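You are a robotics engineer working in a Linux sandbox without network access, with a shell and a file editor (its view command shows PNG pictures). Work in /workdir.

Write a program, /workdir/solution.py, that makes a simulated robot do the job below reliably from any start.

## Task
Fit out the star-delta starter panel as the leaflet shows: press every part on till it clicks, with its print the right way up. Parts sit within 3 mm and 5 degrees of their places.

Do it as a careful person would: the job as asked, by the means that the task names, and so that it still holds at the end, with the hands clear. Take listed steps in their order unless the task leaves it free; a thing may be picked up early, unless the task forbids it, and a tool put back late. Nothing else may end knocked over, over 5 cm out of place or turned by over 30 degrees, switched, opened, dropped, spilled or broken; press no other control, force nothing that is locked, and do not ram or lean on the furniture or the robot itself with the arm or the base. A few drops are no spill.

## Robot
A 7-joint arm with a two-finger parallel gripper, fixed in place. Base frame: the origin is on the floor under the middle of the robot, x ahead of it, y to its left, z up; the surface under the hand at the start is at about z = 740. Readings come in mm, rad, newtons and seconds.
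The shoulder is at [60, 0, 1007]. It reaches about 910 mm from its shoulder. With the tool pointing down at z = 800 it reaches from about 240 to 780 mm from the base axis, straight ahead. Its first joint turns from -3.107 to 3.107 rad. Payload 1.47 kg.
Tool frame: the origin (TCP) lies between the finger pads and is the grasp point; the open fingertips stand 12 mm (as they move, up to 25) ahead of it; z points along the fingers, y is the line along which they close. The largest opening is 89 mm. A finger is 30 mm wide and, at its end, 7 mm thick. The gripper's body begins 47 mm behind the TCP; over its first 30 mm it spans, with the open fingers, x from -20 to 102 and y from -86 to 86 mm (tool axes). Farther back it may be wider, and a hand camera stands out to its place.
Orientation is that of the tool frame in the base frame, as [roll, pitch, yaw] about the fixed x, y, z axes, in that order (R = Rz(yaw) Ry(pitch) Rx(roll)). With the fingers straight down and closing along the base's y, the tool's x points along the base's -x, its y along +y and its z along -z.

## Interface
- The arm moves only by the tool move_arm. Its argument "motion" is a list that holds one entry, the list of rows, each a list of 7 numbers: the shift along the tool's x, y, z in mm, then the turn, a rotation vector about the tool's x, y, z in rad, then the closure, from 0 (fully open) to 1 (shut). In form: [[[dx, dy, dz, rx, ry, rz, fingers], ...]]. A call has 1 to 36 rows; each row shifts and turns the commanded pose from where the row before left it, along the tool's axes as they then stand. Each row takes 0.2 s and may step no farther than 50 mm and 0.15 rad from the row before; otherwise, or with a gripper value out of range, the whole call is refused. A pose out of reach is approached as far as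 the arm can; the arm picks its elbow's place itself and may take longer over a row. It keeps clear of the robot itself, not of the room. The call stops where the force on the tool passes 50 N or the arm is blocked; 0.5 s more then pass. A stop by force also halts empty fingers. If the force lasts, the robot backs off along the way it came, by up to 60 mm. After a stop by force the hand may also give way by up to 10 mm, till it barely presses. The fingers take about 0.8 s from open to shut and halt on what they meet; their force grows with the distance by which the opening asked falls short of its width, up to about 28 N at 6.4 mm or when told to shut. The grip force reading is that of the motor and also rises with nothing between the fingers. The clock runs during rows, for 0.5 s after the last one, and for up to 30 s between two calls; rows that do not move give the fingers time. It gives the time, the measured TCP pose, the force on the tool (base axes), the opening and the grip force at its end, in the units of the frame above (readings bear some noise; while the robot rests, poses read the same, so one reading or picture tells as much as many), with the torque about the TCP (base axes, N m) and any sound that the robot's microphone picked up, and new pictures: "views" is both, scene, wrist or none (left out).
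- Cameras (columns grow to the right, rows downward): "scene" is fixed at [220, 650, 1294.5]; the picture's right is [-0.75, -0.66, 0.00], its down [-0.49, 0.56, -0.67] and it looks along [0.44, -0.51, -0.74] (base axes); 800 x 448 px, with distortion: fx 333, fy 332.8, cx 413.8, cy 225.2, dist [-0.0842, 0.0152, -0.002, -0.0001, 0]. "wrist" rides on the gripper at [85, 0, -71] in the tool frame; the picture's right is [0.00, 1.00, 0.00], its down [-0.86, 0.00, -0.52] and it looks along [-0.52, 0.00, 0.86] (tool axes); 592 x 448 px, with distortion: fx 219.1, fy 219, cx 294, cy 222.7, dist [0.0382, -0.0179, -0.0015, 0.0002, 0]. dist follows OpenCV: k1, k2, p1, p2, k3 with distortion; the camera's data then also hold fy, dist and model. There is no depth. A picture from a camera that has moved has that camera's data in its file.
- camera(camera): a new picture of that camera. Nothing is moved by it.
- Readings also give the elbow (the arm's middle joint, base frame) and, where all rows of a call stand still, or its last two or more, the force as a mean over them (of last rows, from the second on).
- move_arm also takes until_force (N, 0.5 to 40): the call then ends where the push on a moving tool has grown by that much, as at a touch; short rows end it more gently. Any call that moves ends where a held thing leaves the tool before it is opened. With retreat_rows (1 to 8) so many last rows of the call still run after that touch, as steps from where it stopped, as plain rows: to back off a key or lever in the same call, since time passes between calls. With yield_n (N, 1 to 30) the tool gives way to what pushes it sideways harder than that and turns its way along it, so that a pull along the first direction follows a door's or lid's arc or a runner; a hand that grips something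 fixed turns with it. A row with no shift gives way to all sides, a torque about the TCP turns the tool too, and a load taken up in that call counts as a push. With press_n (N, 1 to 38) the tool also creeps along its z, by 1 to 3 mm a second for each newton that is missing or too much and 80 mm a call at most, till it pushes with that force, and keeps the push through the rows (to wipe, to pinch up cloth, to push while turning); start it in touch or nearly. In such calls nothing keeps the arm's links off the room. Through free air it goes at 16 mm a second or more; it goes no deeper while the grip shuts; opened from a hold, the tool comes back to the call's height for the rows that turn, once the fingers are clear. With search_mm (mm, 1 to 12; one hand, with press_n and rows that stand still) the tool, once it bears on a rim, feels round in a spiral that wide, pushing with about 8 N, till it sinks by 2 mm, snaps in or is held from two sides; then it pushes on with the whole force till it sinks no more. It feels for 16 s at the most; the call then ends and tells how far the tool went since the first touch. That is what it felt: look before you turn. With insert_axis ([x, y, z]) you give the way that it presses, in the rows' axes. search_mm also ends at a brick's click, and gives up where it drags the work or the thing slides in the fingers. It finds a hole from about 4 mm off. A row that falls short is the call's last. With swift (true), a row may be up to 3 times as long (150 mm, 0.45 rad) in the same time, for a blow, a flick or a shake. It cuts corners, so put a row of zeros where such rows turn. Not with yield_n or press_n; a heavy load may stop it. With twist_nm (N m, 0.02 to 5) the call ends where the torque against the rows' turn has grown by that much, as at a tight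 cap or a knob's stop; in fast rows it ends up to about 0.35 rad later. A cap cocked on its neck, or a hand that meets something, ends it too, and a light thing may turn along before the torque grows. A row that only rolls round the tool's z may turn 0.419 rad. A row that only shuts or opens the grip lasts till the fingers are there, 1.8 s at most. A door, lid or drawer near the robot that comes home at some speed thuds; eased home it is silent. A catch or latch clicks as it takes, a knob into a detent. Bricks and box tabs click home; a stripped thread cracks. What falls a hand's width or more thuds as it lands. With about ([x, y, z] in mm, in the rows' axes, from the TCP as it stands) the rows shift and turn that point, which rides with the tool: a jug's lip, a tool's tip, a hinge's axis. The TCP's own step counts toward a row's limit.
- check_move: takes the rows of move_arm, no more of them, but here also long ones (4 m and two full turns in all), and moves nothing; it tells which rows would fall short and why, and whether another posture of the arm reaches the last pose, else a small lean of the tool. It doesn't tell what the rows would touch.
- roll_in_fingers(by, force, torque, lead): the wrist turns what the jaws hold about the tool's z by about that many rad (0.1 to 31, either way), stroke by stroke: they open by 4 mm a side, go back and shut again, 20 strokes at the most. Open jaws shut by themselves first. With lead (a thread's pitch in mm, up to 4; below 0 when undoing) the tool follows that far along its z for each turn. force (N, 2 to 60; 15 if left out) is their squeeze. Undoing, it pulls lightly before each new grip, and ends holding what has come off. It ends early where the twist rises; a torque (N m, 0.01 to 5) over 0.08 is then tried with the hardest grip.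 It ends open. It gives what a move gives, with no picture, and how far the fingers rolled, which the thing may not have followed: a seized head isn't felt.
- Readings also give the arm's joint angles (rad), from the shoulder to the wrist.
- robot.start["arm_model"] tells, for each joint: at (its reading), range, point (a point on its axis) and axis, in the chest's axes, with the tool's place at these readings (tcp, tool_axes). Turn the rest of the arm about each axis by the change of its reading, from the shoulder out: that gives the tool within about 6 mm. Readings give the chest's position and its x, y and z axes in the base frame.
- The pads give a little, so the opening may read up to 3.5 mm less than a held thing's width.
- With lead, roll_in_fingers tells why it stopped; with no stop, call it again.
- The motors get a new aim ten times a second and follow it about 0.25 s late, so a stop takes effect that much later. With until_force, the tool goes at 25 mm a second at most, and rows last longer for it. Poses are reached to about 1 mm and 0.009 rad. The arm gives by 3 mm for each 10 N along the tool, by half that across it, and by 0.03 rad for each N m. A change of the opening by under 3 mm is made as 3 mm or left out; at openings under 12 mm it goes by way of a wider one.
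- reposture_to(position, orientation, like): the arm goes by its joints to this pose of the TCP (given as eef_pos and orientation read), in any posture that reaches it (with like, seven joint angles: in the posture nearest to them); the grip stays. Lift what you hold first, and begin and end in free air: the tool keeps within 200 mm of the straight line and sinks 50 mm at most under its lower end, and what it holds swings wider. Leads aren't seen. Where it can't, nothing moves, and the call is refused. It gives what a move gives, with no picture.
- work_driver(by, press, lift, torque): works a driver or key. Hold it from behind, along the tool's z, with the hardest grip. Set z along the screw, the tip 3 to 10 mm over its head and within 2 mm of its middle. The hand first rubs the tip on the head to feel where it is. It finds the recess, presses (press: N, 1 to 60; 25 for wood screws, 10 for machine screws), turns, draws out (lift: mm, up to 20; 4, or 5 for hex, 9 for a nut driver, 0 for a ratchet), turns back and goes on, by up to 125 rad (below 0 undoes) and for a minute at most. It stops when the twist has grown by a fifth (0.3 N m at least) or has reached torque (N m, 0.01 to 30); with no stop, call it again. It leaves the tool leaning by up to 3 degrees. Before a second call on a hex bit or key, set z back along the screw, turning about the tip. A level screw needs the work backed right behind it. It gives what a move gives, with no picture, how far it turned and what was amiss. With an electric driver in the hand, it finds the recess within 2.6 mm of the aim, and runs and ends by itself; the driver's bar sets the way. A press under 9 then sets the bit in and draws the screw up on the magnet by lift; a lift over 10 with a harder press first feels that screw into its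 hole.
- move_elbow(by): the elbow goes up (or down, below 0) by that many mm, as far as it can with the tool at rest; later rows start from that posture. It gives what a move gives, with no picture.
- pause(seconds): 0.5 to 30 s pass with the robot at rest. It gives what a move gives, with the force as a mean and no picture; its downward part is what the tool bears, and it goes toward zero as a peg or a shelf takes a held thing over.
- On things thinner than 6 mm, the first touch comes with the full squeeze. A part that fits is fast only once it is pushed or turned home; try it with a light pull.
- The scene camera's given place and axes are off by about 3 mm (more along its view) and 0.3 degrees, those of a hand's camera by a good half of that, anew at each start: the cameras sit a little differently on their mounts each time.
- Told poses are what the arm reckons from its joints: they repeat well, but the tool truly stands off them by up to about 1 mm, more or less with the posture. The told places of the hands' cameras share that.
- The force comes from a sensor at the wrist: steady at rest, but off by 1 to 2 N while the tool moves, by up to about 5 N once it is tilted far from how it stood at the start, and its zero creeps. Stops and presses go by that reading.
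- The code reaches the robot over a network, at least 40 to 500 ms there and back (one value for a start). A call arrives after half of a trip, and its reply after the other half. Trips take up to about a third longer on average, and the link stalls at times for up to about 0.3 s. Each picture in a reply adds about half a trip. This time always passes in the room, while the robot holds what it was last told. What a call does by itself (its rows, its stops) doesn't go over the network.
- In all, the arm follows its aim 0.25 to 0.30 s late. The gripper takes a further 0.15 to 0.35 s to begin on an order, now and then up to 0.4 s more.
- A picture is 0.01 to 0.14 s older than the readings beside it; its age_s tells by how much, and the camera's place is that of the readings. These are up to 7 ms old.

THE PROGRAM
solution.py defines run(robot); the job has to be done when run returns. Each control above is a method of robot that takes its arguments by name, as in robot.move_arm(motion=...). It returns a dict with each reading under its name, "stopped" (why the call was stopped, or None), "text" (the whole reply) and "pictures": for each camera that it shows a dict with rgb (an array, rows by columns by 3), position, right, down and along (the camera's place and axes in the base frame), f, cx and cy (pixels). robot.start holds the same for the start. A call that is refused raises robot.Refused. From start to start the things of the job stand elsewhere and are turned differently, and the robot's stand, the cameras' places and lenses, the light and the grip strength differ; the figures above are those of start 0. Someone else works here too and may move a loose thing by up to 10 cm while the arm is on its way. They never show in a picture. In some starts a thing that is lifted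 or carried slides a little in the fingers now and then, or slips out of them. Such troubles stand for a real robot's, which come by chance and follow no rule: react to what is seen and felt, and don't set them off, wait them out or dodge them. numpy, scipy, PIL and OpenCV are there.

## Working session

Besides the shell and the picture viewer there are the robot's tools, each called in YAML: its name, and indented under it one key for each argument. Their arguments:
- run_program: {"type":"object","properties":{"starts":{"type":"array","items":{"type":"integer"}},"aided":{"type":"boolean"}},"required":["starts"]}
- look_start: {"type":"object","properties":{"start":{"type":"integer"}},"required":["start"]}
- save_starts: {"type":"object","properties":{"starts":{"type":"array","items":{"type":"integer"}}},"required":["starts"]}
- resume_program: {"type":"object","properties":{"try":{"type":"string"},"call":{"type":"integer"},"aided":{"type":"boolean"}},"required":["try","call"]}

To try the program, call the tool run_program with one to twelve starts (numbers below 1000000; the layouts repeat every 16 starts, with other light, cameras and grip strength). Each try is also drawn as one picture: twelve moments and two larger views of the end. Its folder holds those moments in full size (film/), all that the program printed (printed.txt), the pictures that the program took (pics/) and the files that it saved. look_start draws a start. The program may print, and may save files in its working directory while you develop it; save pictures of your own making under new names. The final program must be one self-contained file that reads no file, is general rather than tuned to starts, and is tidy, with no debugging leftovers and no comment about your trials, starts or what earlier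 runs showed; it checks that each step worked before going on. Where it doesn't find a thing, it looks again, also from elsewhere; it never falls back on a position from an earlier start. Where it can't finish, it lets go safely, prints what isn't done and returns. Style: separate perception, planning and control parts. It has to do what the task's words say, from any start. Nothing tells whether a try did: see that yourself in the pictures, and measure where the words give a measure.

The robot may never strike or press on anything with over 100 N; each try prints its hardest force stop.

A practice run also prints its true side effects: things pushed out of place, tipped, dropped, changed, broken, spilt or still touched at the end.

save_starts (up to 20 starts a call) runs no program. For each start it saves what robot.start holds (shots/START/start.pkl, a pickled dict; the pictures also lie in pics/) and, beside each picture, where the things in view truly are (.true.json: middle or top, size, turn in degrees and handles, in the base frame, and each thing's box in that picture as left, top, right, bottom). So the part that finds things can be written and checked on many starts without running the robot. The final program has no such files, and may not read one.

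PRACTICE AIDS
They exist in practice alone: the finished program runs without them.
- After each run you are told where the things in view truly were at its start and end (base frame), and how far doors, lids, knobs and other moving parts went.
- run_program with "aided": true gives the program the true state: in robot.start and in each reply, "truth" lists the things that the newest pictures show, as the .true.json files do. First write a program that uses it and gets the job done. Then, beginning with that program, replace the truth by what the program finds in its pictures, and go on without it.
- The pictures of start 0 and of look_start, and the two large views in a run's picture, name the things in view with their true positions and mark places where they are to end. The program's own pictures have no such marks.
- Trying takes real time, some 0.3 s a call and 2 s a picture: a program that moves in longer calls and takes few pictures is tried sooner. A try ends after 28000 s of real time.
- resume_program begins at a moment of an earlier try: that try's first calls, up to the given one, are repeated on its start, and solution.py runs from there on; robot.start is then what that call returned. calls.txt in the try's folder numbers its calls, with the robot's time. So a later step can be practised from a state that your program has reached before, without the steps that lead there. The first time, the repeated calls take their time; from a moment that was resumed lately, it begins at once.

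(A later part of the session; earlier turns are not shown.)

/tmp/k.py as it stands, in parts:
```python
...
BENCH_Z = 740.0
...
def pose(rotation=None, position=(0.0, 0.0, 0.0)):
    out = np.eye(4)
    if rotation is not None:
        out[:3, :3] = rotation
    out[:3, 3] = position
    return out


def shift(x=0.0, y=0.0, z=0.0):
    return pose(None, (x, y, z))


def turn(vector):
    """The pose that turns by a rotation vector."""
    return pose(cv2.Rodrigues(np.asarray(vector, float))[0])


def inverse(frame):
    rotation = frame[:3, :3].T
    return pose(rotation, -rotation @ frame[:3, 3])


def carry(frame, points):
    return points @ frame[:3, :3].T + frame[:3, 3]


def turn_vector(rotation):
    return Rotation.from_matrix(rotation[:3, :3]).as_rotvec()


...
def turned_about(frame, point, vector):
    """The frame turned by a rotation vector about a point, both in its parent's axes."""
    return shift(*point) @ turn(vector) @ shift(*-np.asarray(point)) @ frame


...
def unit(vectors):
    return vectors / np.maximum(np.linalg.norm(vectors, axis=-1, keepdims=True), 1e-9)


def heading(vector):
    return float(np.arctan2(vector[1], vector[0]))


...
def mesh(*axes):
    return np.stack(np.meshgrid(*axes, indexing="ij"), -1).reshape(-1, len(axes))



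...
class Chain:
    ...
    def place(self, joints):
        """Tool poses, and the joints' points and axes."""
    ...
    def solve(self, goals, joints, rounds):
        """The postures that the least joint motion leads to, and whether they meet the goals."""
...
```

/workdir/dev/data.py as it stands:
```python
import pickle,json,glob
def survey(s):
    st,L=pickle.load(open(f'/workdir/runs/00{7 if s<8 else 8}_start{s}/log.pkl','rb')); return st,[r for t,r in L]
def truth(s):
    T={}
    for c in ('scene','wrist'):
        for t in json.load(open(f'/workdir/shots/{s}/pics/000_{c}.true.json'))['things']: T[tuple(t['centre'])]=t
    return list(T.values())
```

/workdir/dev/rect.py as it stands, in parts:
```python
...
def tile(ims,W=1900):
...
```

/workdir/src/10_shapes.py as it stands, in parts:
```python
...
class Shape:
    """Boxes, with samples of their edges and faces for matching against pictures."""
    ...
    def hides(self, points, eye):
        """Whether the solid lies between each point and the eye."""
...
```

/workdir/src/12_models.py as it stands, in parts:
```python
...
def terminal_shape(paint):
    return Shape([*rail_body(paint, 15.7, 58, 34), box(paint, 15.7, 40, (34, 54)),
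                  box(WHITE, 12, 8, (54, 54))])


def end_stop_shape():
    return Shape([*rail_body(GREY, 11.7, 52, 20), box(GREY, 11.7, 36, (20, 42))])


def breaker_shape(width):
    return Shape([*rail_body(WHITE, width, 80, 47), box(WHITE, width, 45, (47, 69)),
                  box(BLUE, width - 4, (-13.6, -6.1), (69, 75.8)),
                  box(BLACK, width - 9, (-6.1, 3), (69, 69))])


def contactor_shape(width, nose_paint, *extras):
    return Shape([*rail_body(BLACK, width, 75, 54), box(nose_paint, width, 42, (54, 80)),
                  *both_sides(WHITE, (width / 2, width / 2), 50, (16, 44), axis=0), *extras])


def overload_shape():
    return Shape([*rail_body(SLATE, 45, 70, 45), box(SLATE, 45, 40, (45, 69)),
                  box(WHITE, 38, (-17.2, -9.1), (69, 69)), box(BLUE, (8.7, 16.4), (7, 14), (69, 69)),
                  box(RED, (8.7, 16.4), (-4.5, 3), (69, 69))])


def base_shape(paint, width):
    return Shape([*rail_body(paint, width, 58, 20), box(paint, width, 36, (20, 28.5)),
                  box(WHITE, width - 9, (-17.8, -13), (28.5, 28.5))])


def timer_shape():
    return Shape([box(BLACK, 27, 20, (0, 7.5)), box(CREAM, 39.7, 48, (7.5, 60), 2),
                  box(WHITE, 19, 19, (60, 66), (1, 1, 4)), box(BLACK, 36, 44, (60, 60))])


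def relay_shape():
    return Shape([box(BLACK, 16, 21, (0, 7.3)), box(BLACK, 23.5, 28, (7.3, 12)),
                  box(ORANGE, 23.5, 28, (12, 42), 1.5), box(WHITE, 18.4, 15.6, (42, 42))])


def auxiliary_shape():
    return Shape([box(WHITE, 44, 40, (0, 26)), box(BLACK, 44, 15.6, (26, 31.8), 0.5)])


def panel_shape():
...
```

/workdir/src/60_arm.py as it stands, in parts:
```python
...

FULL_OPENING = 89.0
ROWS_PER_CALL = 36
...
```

```bash
cd /workdir && cat > src/14_hand.py <<'EOF'


FULL_OPENING = 89.0
PAD_HALF_WIDTH = 16.0
PAD_LENGTH = 41.0


def tip_reach(opening):
    """How far the fingertips stand ahead of the TCP: they swing on 55 mm links."""
    return float(np.sqrt(55.0 ** 2 - (opening / 2 - 9) ** 2)) - 30.0


def finger_pieces(opening):
    """The corners of the convex pieces of the finger at +y, in the tool frame."""
    inner, tip = opening / 2, tip_reach(opening)
    corner_y, corner_z = (np.interp(opening, (0, 36, 89), ends) for ends in ((52, 69, 86), (-40, -49, -70)))
    pad = mesh((-PAD_HALF_WIDTH, PAD_HALF_WIDTH), (inner, inner + 6.5), (tip - PAD_LENGTH, tip))
    back = mesh((-9, 9), (inner + 6.5, inner + 12.5), (tip - 48, tip - 12))
    knuckle = mesh((-15, 15), (inner + 3, inner + 19), (tip - 56, tip - 40))
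    link = np.concatenate([mesh((-8, 8), (inner + 3, inner + 19), (tip - 42,)),
                           mesh((-8, 8), (20, corner_y), (corner_z - 20, corner_z))])
    return pad, back, knuckle, link
EOF
cat > src/20_view.py <<'EOF'


# ======================================================================
# Perception: pictures
# ======================================================================

# Colours are judged with the mat brought to this colour, as log brightness,
# log red over green and log blue over green. Each paint has a mean and a
# spread for a face that looks up; an upright face is darker.
MAT_COLOUR = np.array([77.0, 120.0, 100.0])
PAINT_COLOURS = {
    MAT: ((4.58, -0.41, -0.17), (0.22, 0.06, 0.05)),
    GREEN: ((4.40, -1.15, -0.57), (0.25, 0.22, 0.10)),
    RED: ((4.35, 1.15, -0.10), (0.25, 0.25, 0.10)),
    ORANGE: ((4.80, 0.41, -0.72), (0.22, 0.07, 0.22)),
    YELLOW: ((4.78, 0.15, -1.45), (0.25, 0.06, 0.25)),
    BLUE: ((4.55, -0.50, 0.52), (0.25, 0.14, 0.13)),
    BLACK: ((3.92, -0.08, -0.03), (0.20, 0.09, 0.07)),
    SLATE: ((4.62, -0.05, -0.02), (0.16, 0.06, 0.05)),
    GREY: ((5.06, -0.05, 0.00), (0.13, 0.05, 0.04)),
    WHITE: ((5.40, -0.02, -0.02), (0.12, 0.05, 0.04)),
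    CREAM: ((5.24, 0.01, -0.10), (0.14, 0.05, 0.04)),
}
SIDE_SHADE, SIDE_SPREAD = 0.37, 1.4
CODE_LOW, CODE_HIGH = np.array([3.0, -1.6, -1.8]), np.array([5.8, 1.5, 0.9])
CODE_COUNTS = np.array([24, 56, 48])
FAR_AWAY = 5000.0


def likeness_table():
    """For each paint, lit or in shade, and each colour code: from 0 (unlike) to 1 (like)."""
    colours = mesh(*[low + (np.arange(count) + 0.5) * (high - low) / count
                     for low, high, count in zip(CODE_LOW, CODE_HIGH, CODE_COUNTS)])
    table = np.ones((MIXED + 1, 2, len(colours)), np.float32)
    for paint, (mean, spread) in PAINT_COLOURS.items():
        for side in (0, 1):
            offsets = (colours - mean + (side * SIDE_SHADE, 0, 0)) / spread
            offsets[:, 0] /= SIDE_SPREAD ** side
            table[paint, side] = 1 / (1 + ((offsets ** 2).sum(1) / 9) ** 2)
    table[MIXED] = 1 - table[MAT, 0]
    return table


LIKENESS = likeness_table()


class View:
    """One picture of the hand camera, free of distortion, and what is expected in it."""

    def __init__(self, picture, tool, opening, mount, gain):
        rotation = np.array([picture["right"], picture["down"], picture["along"]], float).T
        self.told = pose(Rotation.from_matrix(rotation).as_matrix(), picture["position"])
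        self.tool = tool
        self.lens = np.array([[picture["f"], 0, picture["cx"]],
                              [0, picture.get("fy", picture["f"]), picture["cy"]], [0, 0, 1.0]])
        self.height, self.width = picture["rgb"].shape[:2]
        maps = cv2.initUndistortRectifyMap(self.lens, np.array(picture.get("dist", [0.0] * 5), float),
                                           None, self.lens, (self.width, self.height), cv2.CV_32FC1)
        self.rgb = cv2.remap(np.ascontiguousarray(picture["rgb"][..., :3]), *maps,
                             cv2.INTER_CUBIC, borderMode=cv2.BORDER_REPLICATE)
        self.set_mount(mount)
        self.blind = self._hand_mask(opening)
        self.blind |= ((maps[0] < 2) | (maps[0] > self.width - 3) | (maps[1] < 2) | (maps[1] > self.height - 3))
        self.gain = self._mat_gain(gain)
        self.codes = self._colour_codes()
        self.expect([])

    def set_mount(self, mount):
        self.frame = self.told @ mount
        self.eye = self.frame[:3, 3]
        self.matrix = self.lens @ inverse(self.frame)[:3]

    def _hand_mask(self, opening):
        mask = np.ones((self.height, self.width), np.uint8)
        mask[1:-1, 1:-1] = 0
        pieces = [piece * (1, side, 1) for piece in finger_pieces(opening) for side in (-1, 1)]
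        for piece in [*pieces, mesh((-22, 24), (-60, 60), (-60, -45))]:
            pixels = np.round(self.project(carry(self.tool, piece))).astype(np.int32)
            cv2.fillConvexPoly(mask, cv2.convexHull(pixels), 1)
        return cv2.dilate(mask, np.ones((7, 7), np.uint8)) > 0

    def _mat_gain(self, former):
        """The gains that bring the mat to its standard colour; the former ones where it is not seen."""
        colours = self.rgb[::3, ::3][~self.blind[::3, ::3]].astype(float)
        red, green, blue = colours.T
        mat = colours[(green > 1.25 * red) & (green < 2.2 * red) & (green > 1.06 * blue) & (green < 1.45 * blue)]
        return MAT_COLOUR / np.median(mat, 0) if len(mat) > 300 else former

    def _colour_codes(self):
        logs = np.log(cv2.GaussianBlur(self.rgb.astype(np.float32), (3, 3), 0.6) * np.float32(self.gain) + 10)
        colours = np.stack([logs.mean(2), logs[..., 0] - logs[..., 1], logs[..., 2] - logs[..., 1]], 2)
        cells = np.clip((colours - CODE_LOW) / (CODE_HIGH - CODE_LOW) * CODE_COUNTS, 0, CODE_COUNTS - 1)
        return np.ravel_multi_index(cells.astype(int).transpose(2, 0, 1), CODE_COUNTS).astype(np.uint16)

    def expect(self, things):
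        """Draws known things: their depth at each pixel, and how well they explain its colour."""
        depth = np.full((self.height, self.width), FAR_AWAY, np.float32)
        paint, side = np.full(depth.shape, MIXED, np.uint8), np.zeros(depth.shape, np.uint8)
        for thing in things:
            for window, hit, distance, face, colour in self._box_hits(thing):
                hit &= distance < depth[window]
                depth[window][hit], paint[window][hit] = distance[hit], colour
                side[window][hit] = np.abs(thing.pose[2, face[hit]]) < 0.5
        self.explained = LIKENESS[paint, side, self.codes].astype(np.float16)
        self.plain = paint != MIXED
        self.depth = np.where(self.blind, 0, depth).astype(np.float16)

    def _box_hits(self, thing):
        """For each box: its part of the picture, the pixels whose rays hit it, where, and on which axis."""
        camera = inverse(thing.pose) @ self.frame
        across = np.float32((np.arange(self.width) - self.lens[0, 2]) / self.lens[0, 0])
        down = np.float32((np.arange(self.height) - self.lens[1, 2]) / self.lens[1, 1])[:, None]
        shape = thing.shape
        for low, high, paint, flat in zip(shape.low, shape.high, shape.paint, shape.flat):
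            low, high = low - flat * PRINT_THICKNESS, high + flat * PRINT_THICKNESS
            corners = carry(thing.pose, mesh(*zip(low, high)))
            pixels = self.project(corners)
            start = np.clip(pixels.min(0), 0, (self.width, self.height)).astype(int)
            end = np.clip(pixels.max(0) + 2, 0, (self.width, self.height)).astype(int)
            if (end <= start).any() or self.distances(corners).max() < 1:
                continue
            enters, leaves = [], []
            for (right, lower, along, eye), least, most in zip(np.float32(camera[:3]), low, high):
                rays = right * across[start[0]:end[0]] + (lower * down[start[1]:end[1]] + along + 1e-7)
                first, second = np.float32(least - eye) / rays, np.float32(most - eye) / rays
                enters.append(np.minimum(first, second))
                leaves.append(np.maximum(first, second))
            enter = np.maximum.reduce(enters)
            face = (enters[1] == enter) + 2 * ((enters[2] == enter) & (enters[1] != enter))
            hit = (enter <= np.minimum.reduce(leaves)) & (enter > 0)
            yield np.s_[start[1]:end[1], start[0]:end[0]], hit, enter, face, paint

    def project(self, points):
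        scaled = points @ self.matrix[:, :3].T + self.matrix[:, 3]
        return scaled[..., :2] / np.maximum(scaled[..., 2:], 1.0)

    def distances(self, points):
        return (points - self.eye) @ self.frame[:3, 2]

    def cells(self, pixels):
        """Indices of pixels; those outside the picture fall on its blind border."""
        columns = np.clip(pixels[..., 0] + 0.5, 0, self.width - 1).astype(int)
        return np.clip(pixels[..., 1] + 0.5, 0, self.height - 1).astype(int), columns

    def shows(self, points, margin=3.0):
        """Whether points are in the picture and not behind the hand or an expected thing."""
        distances = self.distances(points)
        return (distances > 1) & (self.depth[self.cells(self.project(points))] > distances - margin)

    def colours(self, pixels):
        pixels = pixels.astype(np.float32)
        return cv2.remap(self.rgb.astype(np.float32), pixels[..., 0], pixels[..., 1],
                         cv2.INTER_LINEAR, borderMode=cv2.BORDER_REPLICATE) * self.gain
EOF
cat > src/22_match.py <<'EOF'


# ======================================================================
# Perception: matching a shape by its colours, roughly
# ======================================================================

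COVER_COST = 0.15


def match(shape, frames, views):
    """For each pose: how much better the shape explains the views than what is expected there.

    Gives that gain and the area seen, both in square mm as a mean over the views.
    """
    frames = np.float32(frames)
    gain, area = np.zeros(len(frames)), np.zeros(len(frames))
    points = np.float32(np.c_[shape.face_point, np.ones(len(shape.face_point))])
    levels = (shape.face_point * shape.face_normal).sum(1)
    sides = np.abs(shape.face_normal @ frames[0, 2, :3]) < 0.5
    rows = (2 * shape.face_paint + sides) * LIKENESS.shape[2]
    for view in views:
        eyes = ((view.eye - frames[:, :3, 3])[:, None] @ frames[:, :3, :3])[:, 0]
        facing = (eyes @ shape.face_normal.T - levels) / np.linalg.norm(eyes - shape.middle, axis=1)[:, None]
        used = facing.max(0) > 0
        scaled = np.float32(view.matrix) @ frames @ points[used].T
        distance = np.maximum(scaled[:, 2], 1)
        cells = (np.clip(scaled[:, 1] / distance + 0.5, 0, view.height - 1).astype(np.int32) * view.width
                 + np.clip(scaled[:, 0] / distance + 0.5, 0, view.width - 1).astype(np.int32))
        weight = np.maximum(facing[:, used], 0) * shape.face_area[used] * (view.depth.take(cells) > distance - 3)
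        likeness = LIKENESS.take(rows[used] + view.codes.take(cells))
        gain += (weight * (likeness - view.explained.take(cells) - COVER_COST)).sum(1)
        area += weight.sum(1)
    return gain / max(len(views), 1), area / max(len(views), 1)


def slid(frame, pivot, moves):
    """The frame moved on the bench by each (x, y, turn about a pivot)."""
    cosine, sine = np.cos(moves[:, 2]), np.sin(moves[:, 2])
    changes = np.tile(np.eye(4), (len(moves), 1, 1))
    changes[:, :2, :2] = np.stack([cosine, -sine, sine, cosine], 1).reshape(-1, 2, 2)
    changes[:, :2, 3] = pivot[:2] - changes[:, :2, :2] @ pivot[:2] + moves[:, :2]
    return changes @ frame


def best_of(shape, frame, moves, views):
    """The best matching of these moves of the frame on the bench, and its gain."""
    frames = slid(frame, carry(frame, shape.middle), moves)
    gains = np.concatenate([match(shape, frames[k:k + 200], views)[0] for k in range(0, len(frames), 200)])
    return frames[gains.argmax()], float(gains.max())


def climb(shape, frame, views, step=5.0):
    """Slides and turns the shape on the bench, in ever finer steps, while it matches better."""
    moves = mesh(*[(0, -1, 1)] * 3) * (1, 1, 1.3 / shape.radius)
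    for _ in range(16):
        former = frame
        frame, gain = best_of(shape, frame, step * moves, views)
        if np.allclose(frame, former):
            step /= 2
            if step < 0.8:
                break
    return frame, gain


def resting(shape, rotation, place, height=BENCH_Z):
    """The pose of a shape, so turned, that rests at a height with its middle over a place."""
    middle = rotation @ shape.middle
    return pose(rotation, (place[0] - middle[0], place[1] - middle[1],
                           height - (shape.corners @ rotation[2]).min()))


def views_of(point, views, count=4):
    """The nearest views that show a point."""
    showing = [view for view in views if view.shows(point + mesh((-15, 15), (-15, 15), (0,)), 30).all()]
    return sorted(showing, key=lambda view: np.linalg.norm(view.eye - point))[:count]


# ======================================================================
# Perception: fitting a shape to its edges, finely
# ======================================================================

ON_BENCH = np.array([20.0, 20.0, 1e-3, 1e-5, 1e-5, 0.5])
EDGE_NOISE = 2.0


def outline(shape, frame, view):
    """The shape's outlines and print borders that the view shows.

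    Gives their points, and the outward normals of the planes through edge and
    eye, in the base frame.
    """
    eye = carry(inverse(frame), view.eye)
    sight = unit(eye - shape.edge_point)
    first, second = (sight * shape.edge_first).sum(1), (sight * shape.edge_second).sum(1)
    flat = shape.flat[shape.edge_box]
    index = np.flatnonzero(np.where(flat, first > 0.25, first * second < 0))
    one, two, flat = shape.edge_first[index], shape.edge_second[index], flat[index, None]
    outward = unit(np.cross(np.cross(one, two), sight[index]))
    outward *= np.sign((outward * np.where(flat, two, one + two)).sum(1))[:, None]
    cut = np.where(((outward * (one - two)).sum(1) < 0)[:, None], one, two)
    points = shape.edge_point[index] - np.where(flat, 0, shape.edge_bevel[index, None] * cut)
    clear = ~shape.hides(shape.edge_point[index] + 0.3 * np.where(flat, one, outward), eye)
    points, outward = carry(frame, points), outward @ frame[:3, :3].T
    two_pixels = 2 * view.distances(points)[:, None] / view.lens[0, 0] * outward
    clear &= view.shows(points + two_pixels, 8) & view.shows(points - two_pixels, 8)
    return points[clear], outward[clear]


def edge_offsets(view, points, outward, reach):
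    """How far outward of each point the picture has an edge (px), px per mm, and how clear it is."""
    pixels = view.project(points)
    normal = unit((outward @ view.frame[:3, :3])[:, :2])
    scale = ((view.project(points + 0.1 * outward) - pixels) * normal).sum(1) / 0.1
    steps = np.arange(-reach - 1.5, reach + 1.6, 0.5)
    line = pixels[:, None] + steps[None, :, None] * normal[:, None]
    along = normal[:, None, ::-1] * [1, -1]
    profile = view.colours(np.concatenate([line - along, line, line + along]))
    profile = profile.reshape(3, len(points), len(steps), 3).mean(0)
    slope = np.linalg.norm(profile[:, 2:] - profile[:, :-2], axis=2)
    steps = steps[1:-1]
    peak = (slope[:, 1:-1] >= slope[:, :-2]) & (slope[:, 1:-1] >= slope[:, 2:])
    merit = peak * np.sqrt(slope[:, 1:-1]) * np.exp(-0.5 * (steps[1:-1] / reach) ** 2)
    best = merit.argmax(1) + 1
    before, top, after = (slope[np.arange(len(points)), best + k] for k in (-1, 0, 1))
    found = steps[best] + 0.25 * (before - after) / np.minimum(before - 2 * top + after, -1e-3)
    clarity = (merit.max(1) > 0) * top ** 2 / (top ** 2 + 12.0 ** 2)
    return np.clip(found, -reach - 1, reach + 1), scale, clarity


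def edge_equations(shape, frame, view, reach, pivot):
    """Per edge sample: px per unit of shift and of turn about a pivot, the offset, and a weight."""
    points, outward = outline(shape, frame, view)
    if len(points) == 0:
        return np.zeros((0, 6)), np.zeros(0), np.zeros(0)
    offsets, scale, clarity = edge_offsets(view, points, outward, reach)
    slopes = np.hstack([outward, np.cross(points - pivot, outward)]) * scale[:, None]
    return slopes, offsets, clarity / (1 + (offsets / (0.35 * reach)) ** 2) ** 2 / EDGE_NOISE ** 2


def fit_edges(shape, frame, views, spread=ON_BENCH, axes=np.eye(3), reaches=(4, 3, 2, 2)):
    """The pose that best fits the edges, and the share of the outline that lies on an edge.

    spread tells how far the pose may be off, as shifts along the axes and turns about them.
    """
    basis = np.kron(np.eye(2), axes) * spread
    total, share = np.zeros(6), 0.0
    for reach in reaches:
        pivot = carry(frame, shape.middle)
        equations = [edge_equations(shape, frame, view, reach, pivot) for view in views]
        slopes, offsets, weights = (np.concatenate(column) for column in zip(*equations))
        slopes = slopes @ basis
        change = np.linalg.solve(slopes.T @ (slopes * weights[:, None]) + np.eye(6),
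                                 slopes.T @ (weights * offsets) - total)
        total += change
        move = basis @ change
        frame = shift(*move[:3]) @ turned_about(frame, pivot, move[3:])
        share = float(((np.abs(offsets) < 1.2) & (weights > 0.01)).sum() / max(len(offsets), 20))
    return frame, share
EOF
cat > dev/env.py <<'EOF'
import glob,pickle,time,sys
for _f in sorted(glob.glob('/workdir/src/*.py')): exec(compile(open(_f).read(),_f,'exec'))
exec(open('/workdir/dev/data.py').read())
np.set_printoptions(precision=2,suppress=True,linewidth=170)
def toolof(r): return pose(Rotation.from_euler('xyz',r['orientation']).as_matrix(),r['eef_pos'])
def mkviews(L,mount=np.eye(4)):
    out=[];g=np.ones(3)
    for r in L: out.append(View(r['pictures']['wrist'],toolof(r),r['finger_gap'],mount,g)); g=out[-1].gain
    return out
def draw(v,things,k=1,mask=False):
    im=np.clip(255*(v.rgb*v.gain/255)**.8,0,255).astype(np.uint8)[...,::-1].copy()
    if mask: im[v.blind,2]=160
    im=cv2.resize(im,None,fx=k,fy=k,interpolation=cv2.INTER_CUBIC)
    for t in things:
        p,o=outline(t.shape,t.pose,v)
        for q in (v.project(p)+.5)*k-.5: cv2.circle(im,(int(q[0]*8),int(q[1]*8)),5,(255,0,255),-1,cv2.LINE_AA,3)
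    return im
def grid(ims,n):
    ims=list(ims)+[ims[0]*0]*(-len(ims)%n); return np.vstack([np.hstack(ims[i:i+n]) for i in range(0,len(ims),n)])
def crop(v,t,n=230,show=True):
    c=carry(t.pose,t.shape.middle); u=v.project(c); s=t.shape.radius*v.lens[0,0]/max(v.distances(c),20)*1.25; k=n/(2*s)
    M=np.array([[k,0,n/2-k*u[0]],[0,k,n/2-k*u[1]]]); im=cv2.warpAffine(np.clip(255*(v.rgb*v.gain/255)**.8,0,255).astype(np.uint8)[...,::-1],M,(n,n),flags=cv2.INTER_CUBIC)
    if show:
        for q in v.project(outline(t.shape,t.pose,v)[0])@M[:,:2].T+M[:,2]: cv2.circle(im,(int(q[0]*8),int(q[1]*8)),7,(255,0,255),-1,cv2.LINE_AA,3)
    return im
class TT:
    def __init__(s,shape,pose): s.shape=shape; s.pose=pose
EOF
sed -i 's/^FULL_OPENING = 89.0$//' src/60_arm.py
cat > dev/t1.py <<'EOF'
exec(open('/workdir/dev/env.py').read())
P=panel_shape(); print(len(P.face_point),len(P.edge_point)); out=[]
for s in range(16):
    st,L=survey(s); t0=time.time(); V=mkviews(L); t1=time.time()
    gx=np.arange(-250,1100,4.); gy=np.arange(-950,950,4.)
    def level(z,p):
        pts=mesh(gx,gy,[z]); a=np.zeros(len(pts)); n=a.copy()
        for v in V:
            k=v.shows(pts); a+=k*LIKENESS[p,0][v.codes[v.cells(v.project(pts))]]; n+=k
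        return (a/np.maximum(n,1)).reshape(len(gx),-1)
    m=level(740,MAT); o=level(758,ORANGE)
    out.append(cv2.resize((255*np.dstack([m*0,m,o]))[::-1,::-1].astype(np.uint8),None,fx=1,fy=.75)); print(s,t1-t0,time.time()-t1)
cv2.imwrite('/workdir/v/a.png',grid(out,4))
L=pickle.load(open('/workdir/runs/006_start0/log.pkl','rb'))
V=mkviews([r for t,r in L if t in('aux','carry','grip56')][3:9],shift(.95,1.2,3.3)@turn([.0005,.0034,-.0022]))
cv2.imwrite('/workdir/v/b.png',grid([draw(v,[],1,True) for v in V],3))
EOF
python dev/t1.py | tail -3
```

```text
13 0.5433220863342285 1.3973939418792725
14 0.7498757839202881 0.43953585624694824
15 0.49632763862609863 0.5422542095184326
```

View /workdir/v/a.png

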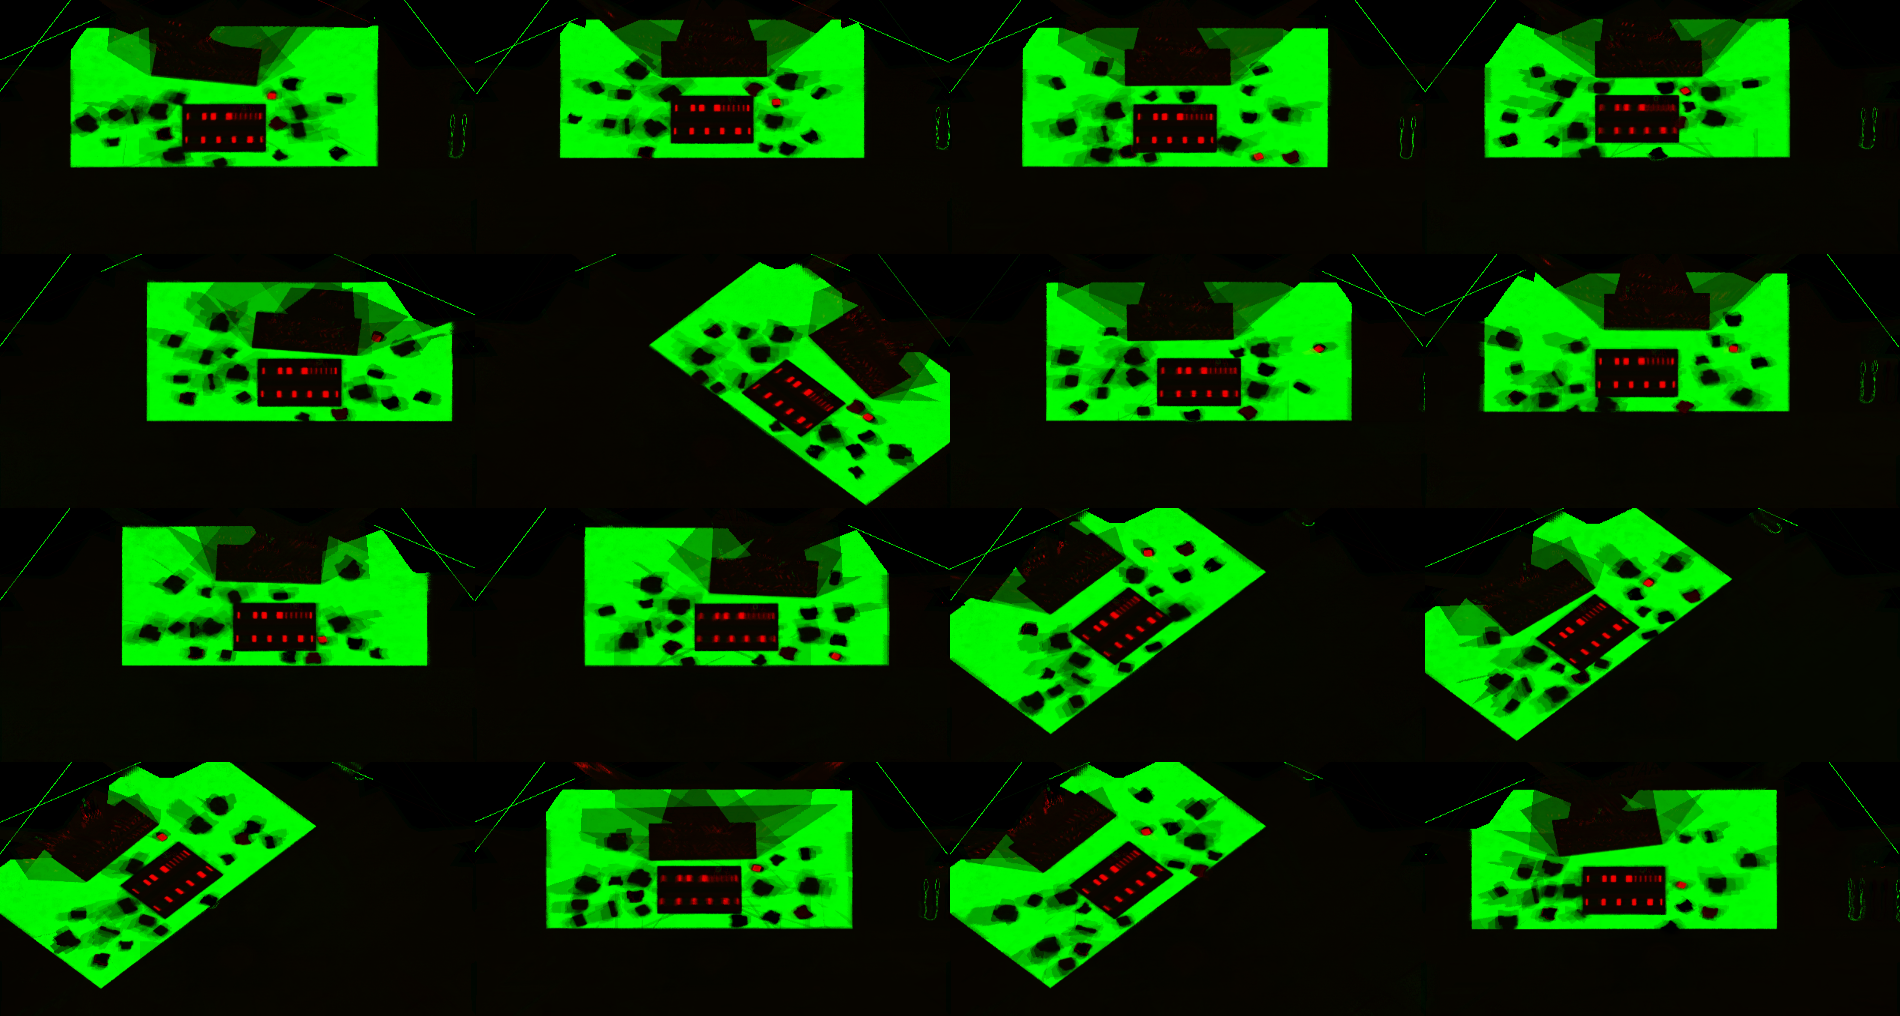

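View /workdir/v/b.png

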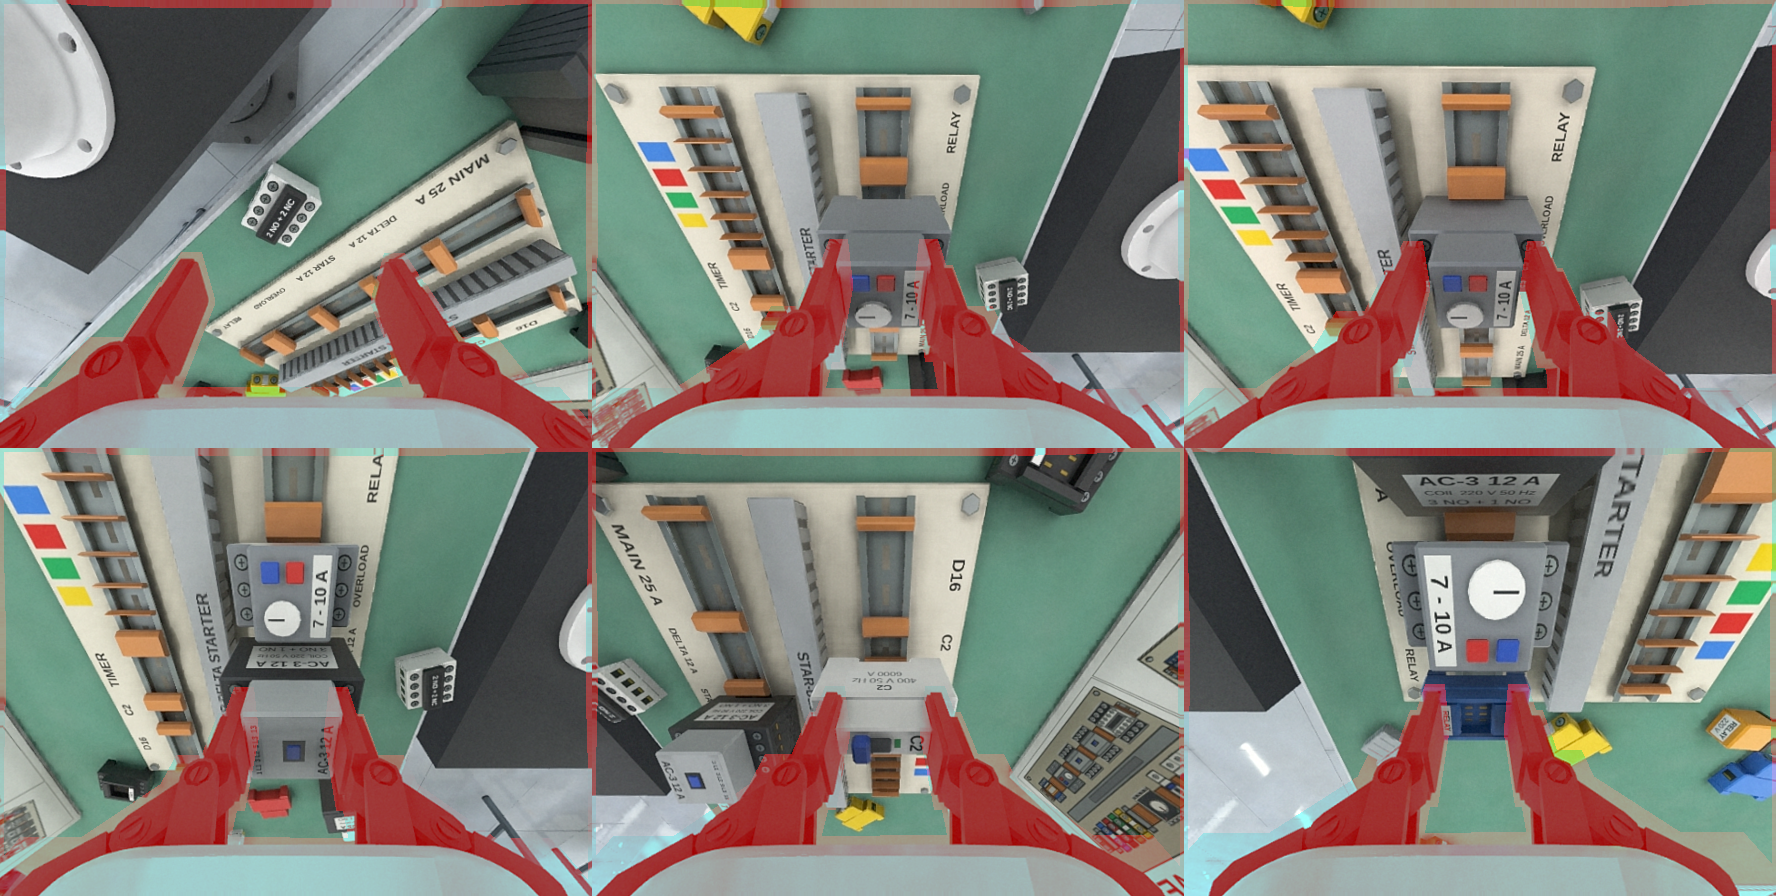

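```bash
cd /workdir
sed -i 's/return (distances > 1) \& (self.depth/return (distances > 35) \& (self.depth/' src/20_view.py
cat > src/16_parts.py <<'EOF'


# ======================================================================
# The job: the things on the bench, and the leaflet's steps
# ======================================================================

@dataclass(eq=False)
class Thing:
    name: str
    shape: Shape
    pose: np.ndarray = None


@dataclass(eq=False)
class Part(Thing):
    """A part to be mounted.

    seat is its place on its host, which is the panel or another part. The
    fingers take it along y with their tips at tip_height. ink lists the
    patches (x span, y span, 1 for light or -1 for dark) by which the print at
    print_height tells its way up; a part with none looks the same both ways.
    """
    step: int = 0
    host: Thing = None
    seat: np.ndarray = None
    tip_height: float = 0.0
    print_height: float = 0.0
    ink: tuple = ()
    mounted: bool = False

    @property
    def width(self):
        """Its width where the fingers take it for mounting."""
        return 2 * self.shape.solid_high[self.shape.solid_high[:, 2] > self.tip_height + 1, 1].max()

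    @property
    def place(self):
        return self.host.pose @ self.seat

    @property
    def middle(self):
        return carry(self.pose, self.shape.middle)

    @property
    def upright(self):
        return self.pose[2, 2] > 0.99


def list_parts(panel):
    """The parts in the order of the leaflet's steps."""
    def on_rail(name, step, shape, rail, slot, tip_height, print_height=0.0, ink=()):
        seat = shift(SLOTS[rail][slot][0], rail, RAIL_TOP - FOOT_HEIGHT)
        return Part(name, shape, None, step, panel, seat, tip_height, print_height, ink)

    def plugged(name, shape, host, height, tip_height, print_height, ink):
        return Part(name, shape, None, 5, host, shift(z=height), tip_height, print_height, ink)

    def label_ink(width):
        return ((width - 9, (-17.8, -13), 1),)

    end_stop, small = end_stop_shape(), contactor_shape(44.6, GREY, box(BLUE, 8, 6, (80, 80)))
    contactor_ink = ((36, (-17, -11), -1),)
    timer_base = on_rail("timer base", 3, base_shape(BLACK, 39.7), FAR_RAIL, 2, 20, 28.5, label_ink(40))
    relay_base = on_rail("relay base", 4, base_shape(BLUE, 29.8), NEAR_RAIL, 4, 20, 28.5, label_ink(30))
    main = on_rail("main contactor", 4, contactor_shape(54.5, WHITE, box(BLUE, 23, 14, (80, 86))),
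                   NEAR_RAIL, 0, 54, 80, contactor_ink)
    return [
        *[on_rail(f"{colour} terminal block", 2, terminal_shape(paint), FAR_RAIL, 4 + index, 34)
          for index, (colour, paint) in enumerate(TERMINAL_PAINTS.items())],
        on_rail("left end stop", 2, end_stop, FAR_RAIL, 3, 20),
        on_rail("right end stop", 2, end_stop, FAR_RAIL, 8, 20),
        on_rail("three-pole breaker", 3, breaker_shape(53.8), FAR_RAIL, 0, 47, 72, ((44, (-13, -4), -1),)),
        on_rail("control breaker", 3, breaker_shape(18), FAR_RAIL, 1, 47, 72, ((12, (-13, -4), -1),)),
        timer_base,
        main,
        on_rail("delta contactor", 4, small, NEAR_RAIL, 1, 54, 80, contactor_ink),
        on_rail("star contactor", 4, small, NEAR_RAIL, 2, 54, 80, contactor_ink),
        on_rail("overload relay", 4, overload_shape(), NEAR_RAIL, 3, 45, 69, ((38, (-17, -9), 1),)),
        relay_base,
        plugged("plug-in relay", relay_shape(), relay_base, 21, 16, 42, ()),
        plugged("plug-in timer", timer_shape(), timer_base, 21, 28, 60, ()),
        plugged("auxiliary block", auxiliary_shape(), main, 80, 5, 31.8, ()),
    ]


LEAFLET_LEAN = turn(X * np.radians(56))
LEAFLET_SHEET = Shape([box(MIXED, 427, (0, 314), (-2, 0), 0)], edge_step=6, face_count=1000)
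LEAFLET_FOOT = Shape([box(MIXED, 427, (0, 190), (0, 2), 0)], edge_step=6)
EOF
cat > src/24_scene.py <<'EOF'


# ======================================================================
# Perception: the scene
# ======================================================================

MAP_STEP = 4.0
MAP_X, MAP_Y = np.arange(-450, 1150, MAP_STEP), np.arange(-1100, 1100, MAP_STEP)
MOUNT_SPREAD = np.array([2.0, 2.0, 3.0, 0.004, 0.004, 0.004])


def paint_map(views, paint, height):
    """How much each cell of the bench looks like a paint at that height, as a mean over the views."""
    points = mesh(MAP_X, MAP_Y, (height,))
    total, count = np.zeros(len(points)), np.zeros(len(points))
    for view in views:
        shown = np.flatnonzero(view.shows(points))
        total[shown] += LIKENESS[paint, 0][view.codes[view.cells(view.project(points[shown]))]]
        count[shown] += 1
    return (total / np.maximum(count, 1)).reshape(len(MAP_X), len(MAP_Y))


def find_bench(views):
    """The green mat, as a rectangle."""
    mat = ndimage.binary_opening(paint_map(views, MAT, BENCH_Z) > 0.5, iterations=2)
    labels, _ = ndimage.label(mat)
    rows, columns = np.nonzero(mat & (np.bincount(labels.ravel())[labels] > 2000))
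    if len(rows) == 0:
        return None
    middle, size, degrees = cv2.minAreaRect(np.float32(np.c_[MAP_X[rows], MAP_Y[columns]]))
    return Thing("bench", Shape([box(MAT, *size, (-30, 0))], edge_step=200),
                 shift(*middle, BENCH_Z) @ turn(Z * np.radians(degrees)))


def find_panel(shape, views):
    """The panel's pose, searched round the place with the most orange: its dividers."""
    orange = ndimage.uniform_filter(paint_map(views, ORANGE, BENCH_Z + 18), 60)
    row, column = np.unravel_index(ndimage.gaussian_filter(orange, 10).argmax(), orange.shape)
    frame = shift(MAP_X[row], MAP_Y[column], BENCH_Z)
    views = views_of(frame[:3, 3], views, 3)
    offsets = np.arange(-60, 61, 20)
    frame, _ = best_of(shape, frame, mesh(offsets, offsets, np.radians(np.arange(0, 180, 9))), views)
    frame, _ = max((climb(shape, frame @ turn(Z * flip), views, 8) for flip in (0, np.pi)), key=lambda f: f[1])
    frame, share = fit_edges(shape, frame, views)
    return frame if share > 0.3 else None


def fit_mount(panel, views, mount):
    """Fits the panel's pose together with the camera's place on the hand, and gives the latter."""
    spread = np.r_[20, 20, 0.3, 1e-3, 1e-3, 0.1, MOUNT_SPREAD]
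    for reach in (5, 4, 3, 2, 2):
        pivot = panel.pose[:3, 3]
        prior = np.r_[0, 0, pivot[2] - BENCH_Z, np.cross(Z, panel.pose[:3, 2])[:2], 0,
                      mount[:3, 3], turn_vector(mount)]
        normal, pull = np.diag(spread ** -2), -prior / spread ** 2
        for view in views:
            slopes, offsets, weights = edge_equations(panel.shape, panel.pose, view, reach, pivot)
            shifts, turns = slopes[:, :3], slopes[:, 3:] + np.cross(pivot - view.eye, slopes[:, :3])
            slopes = np.hstack([slopes, -shifts @ view.frame[:3, :3], -turns @ view.frame[:3, :3]])
            normal += slopes.T @ (slopes * weights[:, None])
            pull += slopes.T @ (weights * offsets)
        change = np.linalg.solve(normal, pull)
        panel.pose = shift(*change[:3]) @ turned_about(panel.pose, pivot, change[3:6])
        mount = mount @ shift(*change[6:9]) @ turn(change[9:])
        for view in views:
            view.set_mount(mount)
    return mount


def find_leaflet(panel, views):
    """The sheet and the foot of the leaflet, which stands behind the panel."""
    frame = panel.pose @ shift(y=260) @ LEAFLET_LEAN
    views = [view for view in views if match(LEAFLET_SHEET, frame[None], [view])[1][0] > 8000]
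    offsets = np.arange(-150, 151, 30)
    frame, _ = best_of(LEAFLET_SHEET, frame, mesh(offsets, offsets, np.radians(np.arange(-20, 21, 8))), views)
    frame, _ = climb(LEAFLET_SHEET, frame, views, 12)
    frame, _ = fit_edges(LEAFLET_SHEET, frame, views, reaches=(6, 4, 3))
    return [Thing("leaflet", LEAFLET_SHEET, frame), Thing("leaflet's foot", LEAFLET_FOOT, frame @ inverse(LEAFLET_LEAN))]
EOF
cat > dev/t2.py <<'EOF'
exec(open('/workdir/dev/env.py').read())
out=[];R={}
for s in range(16):
    st,L=survey(s); V=mkviews(L); t0=time.time()
    bench=find_bench(V)
    for v in V: v.expect([bench])
    panel=Thing('panel',panel_shape()); panel.pose=find_panel(panel.shape,V); t1=time.time()
    m=fit_mount(panel,V,np.eye(4)); t2=time.time()
    for v in V: v.expect([bench,panel])
    leaf=find_leaflet(panel,V); rel=inverse(panel.pose)@leaf[1].pose
    print(s,bench.shape.size,panel.pose[:3,3],round(np.degrees(heading(panel.pose[:3,0])),2),'mount',m[:3,3],turn_vector(m)*1000,'sh %.2f'%fit_edges(panel.shape,panel.pose,V)[1],'leaf',rel[:2,3],round(np.degrees(heading(rel[:3,0]))),'%.2f'%fit_edges(LEAFLET_SHEET,leaf[0].pose,V)[1],np.array([t1-t0,t2-t1,time.time()-t2]))
    R[s]=(bench.shape.size,bench.pose,panel.pose,m,leaf[0].pose)
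    v=max(V[7:],key=lambda v:len(outline(LEAFLET_SHEET,leaf[0].pose,v)[0]))
    out.append(cv2.resize(draw(v,leaf+[panel])[:330],(474,264),interpolation=cv2.INTER_AREA))
cv2.imwrite('/workdir/v/a.png',grid(out,4)); pickle.dump(R,open('/workdir/dev/fix.pkl','wb'))
EOF
python dev/t2.py
```

```text
0 [ 748.05 1231.49   30.  ] [415.79  50.45 739.86] -89.87 mount [0.64 0.8  3.18] [-1.17  3.97 -2.49] sh 0.90 leaf [-84.21 249.56] -8 0.75 [2.51 0.4  1.1 ]
1 [ 736. 1212.   30.] [464.18  -1.43 739.83] -90.05 mount [ 1.34 -1.3  -2.07] [ 1.83 -0.42 -0.12] sh 0.90 leaf [ 15.52 227.63] 1 0.80 [3.62 0.78 1.08]
2 [1220.  740.   30.] [415.33  47.78 739.91] -90.18 mount [1.32 0.26 0.78] [ 1.75 -1.58 -1.92] sh 0.91 leaf [  8.94 228.28] 1 0.75 [2.24 0.39 0.97]
3 [1216.  736.   30.] [465.22  99.53 739.77] -89.99 mount [ 0.53  0.99 -2.41] [-1.57 -1.38  1.16] sh 0.90 leaf [ 52.9  232.27] 1 0.68 [1.03 0.54 0.77]
4 [1220.  740.   30.] [ 414.03 -250.74  739.87] -90.09 mount [0.86 0.03 1.21] [ 0.24  0.81 -1.7 ] sh 0.92 leaf [ 12.69 164.93] -6 0.79 [1.13 0.45 0.75]
5 [1219.15  737.16   30.  ] [ 330.44 -327.98  739.94] -134.89 mount [ 1.52 -0.08  0.02] [-1.94  1.31  1.04] sh 0.92 leaf [ 11.62 249.16] -8 0.77 [1.06 0.43 0.65]
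6 [1216.  732.   30.] [416.23 -48.52 739.87] -90.06 mount [-1.3   0.45 -1.34] [-0.25  3.82  0.93] sh 0.91 leaf [-69.39 223.61] 1 0.81 [0.99 0.45 0.71]
7 [1220.  736.   30.] [466.86  99.82 739.97] -90.05 mount [-0.11 -1.01 -0.12] [1.12 6.38 0.3 ] sh 0.93 leaf [ 76.85 228.33] -1 0.71 [0.95 0.42 0.9 ]
8 [1222.31  737.26   30.  ] [ 466.12 -149.78  740.06] -89.98 mount [-0.36 -0.76  0.85] [ 1.09 -1.93  0.07] sh 0.90 leaf [-24.33 236.35] -2 0.78 [0.8  0.42 0.68]
9 [1220.  732.   30.] [465.03 -99.34 739.86] -89.95 mount [-0.87  0.76 -4.96] [ 0.48  4.13 -0.79] sh 0.91 leaf [100.03 179.  ] -7 0.55 [1.24 0.41 0.66]
10 [ 735.39 1216.22   30.  ] [470.98 258.67 740.01] -44.96 mount [ 0.64 -0.67 -1.5 ] [-2.72  2.81  1.48] sh 0.89 leaf [ 50.49 245.41] -1 0.81 [2.14 0.49 0.84]
11 [ 738.22 1216.22   30.  ] [434.13 295.91 739.99] -44.91 mount [-0.36 -1.04 -0.63] [-1.56  1.1   0.18] sh 0.92 leaf [-20.15 174.8 ] -8 0.66 [0.85 0.46 0.84]
12 [ 740.55 1221.92   30.  ] [468.8  260.09 740.04] -44.79 mount [-0.14  0.29  0.7 ] [ 0.24 -0.49  0.7 ] sh 0.92 leaf [-41.09 241.28] 2 0.82 [0.75 0.46 1.18]
13 [1224.  740.   30.] [416.97  50.72 739.79] -89.99 mount [-1.57  1.32 -1.18] [-3.27  0.7   3.87] sh 0.92 leaf [ 10.33 161.18] 1 0.73 [1.26 0.56 1.22]
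14 [ 735.39 1219.05   30.  ] [470.44 259.97 740.17] -45.0 mount [ 1.36  0.38 -0.68] [-0.34 -0.14  0.81] sh 0.90 leaf [ 13.38 254.02] 1 0.80 [1.96 0.47 1.16]
15 [1220.  740.   30.] [415.44 151.88 739.83] -89.94 mount [ 0.16 -0.96  1.87] [ 1.75 -0.44  0.48] sh 0.90 leaf [-34.63 217.91] 11 0.54 [1.22 0.59 0.8 ]/workdir/src/20_view.py:125: RuntimeWarning: divide by zero encountered in divide
  first, second = np.float32(least - eye) / rays, np.float32(most - eye) / rays
```

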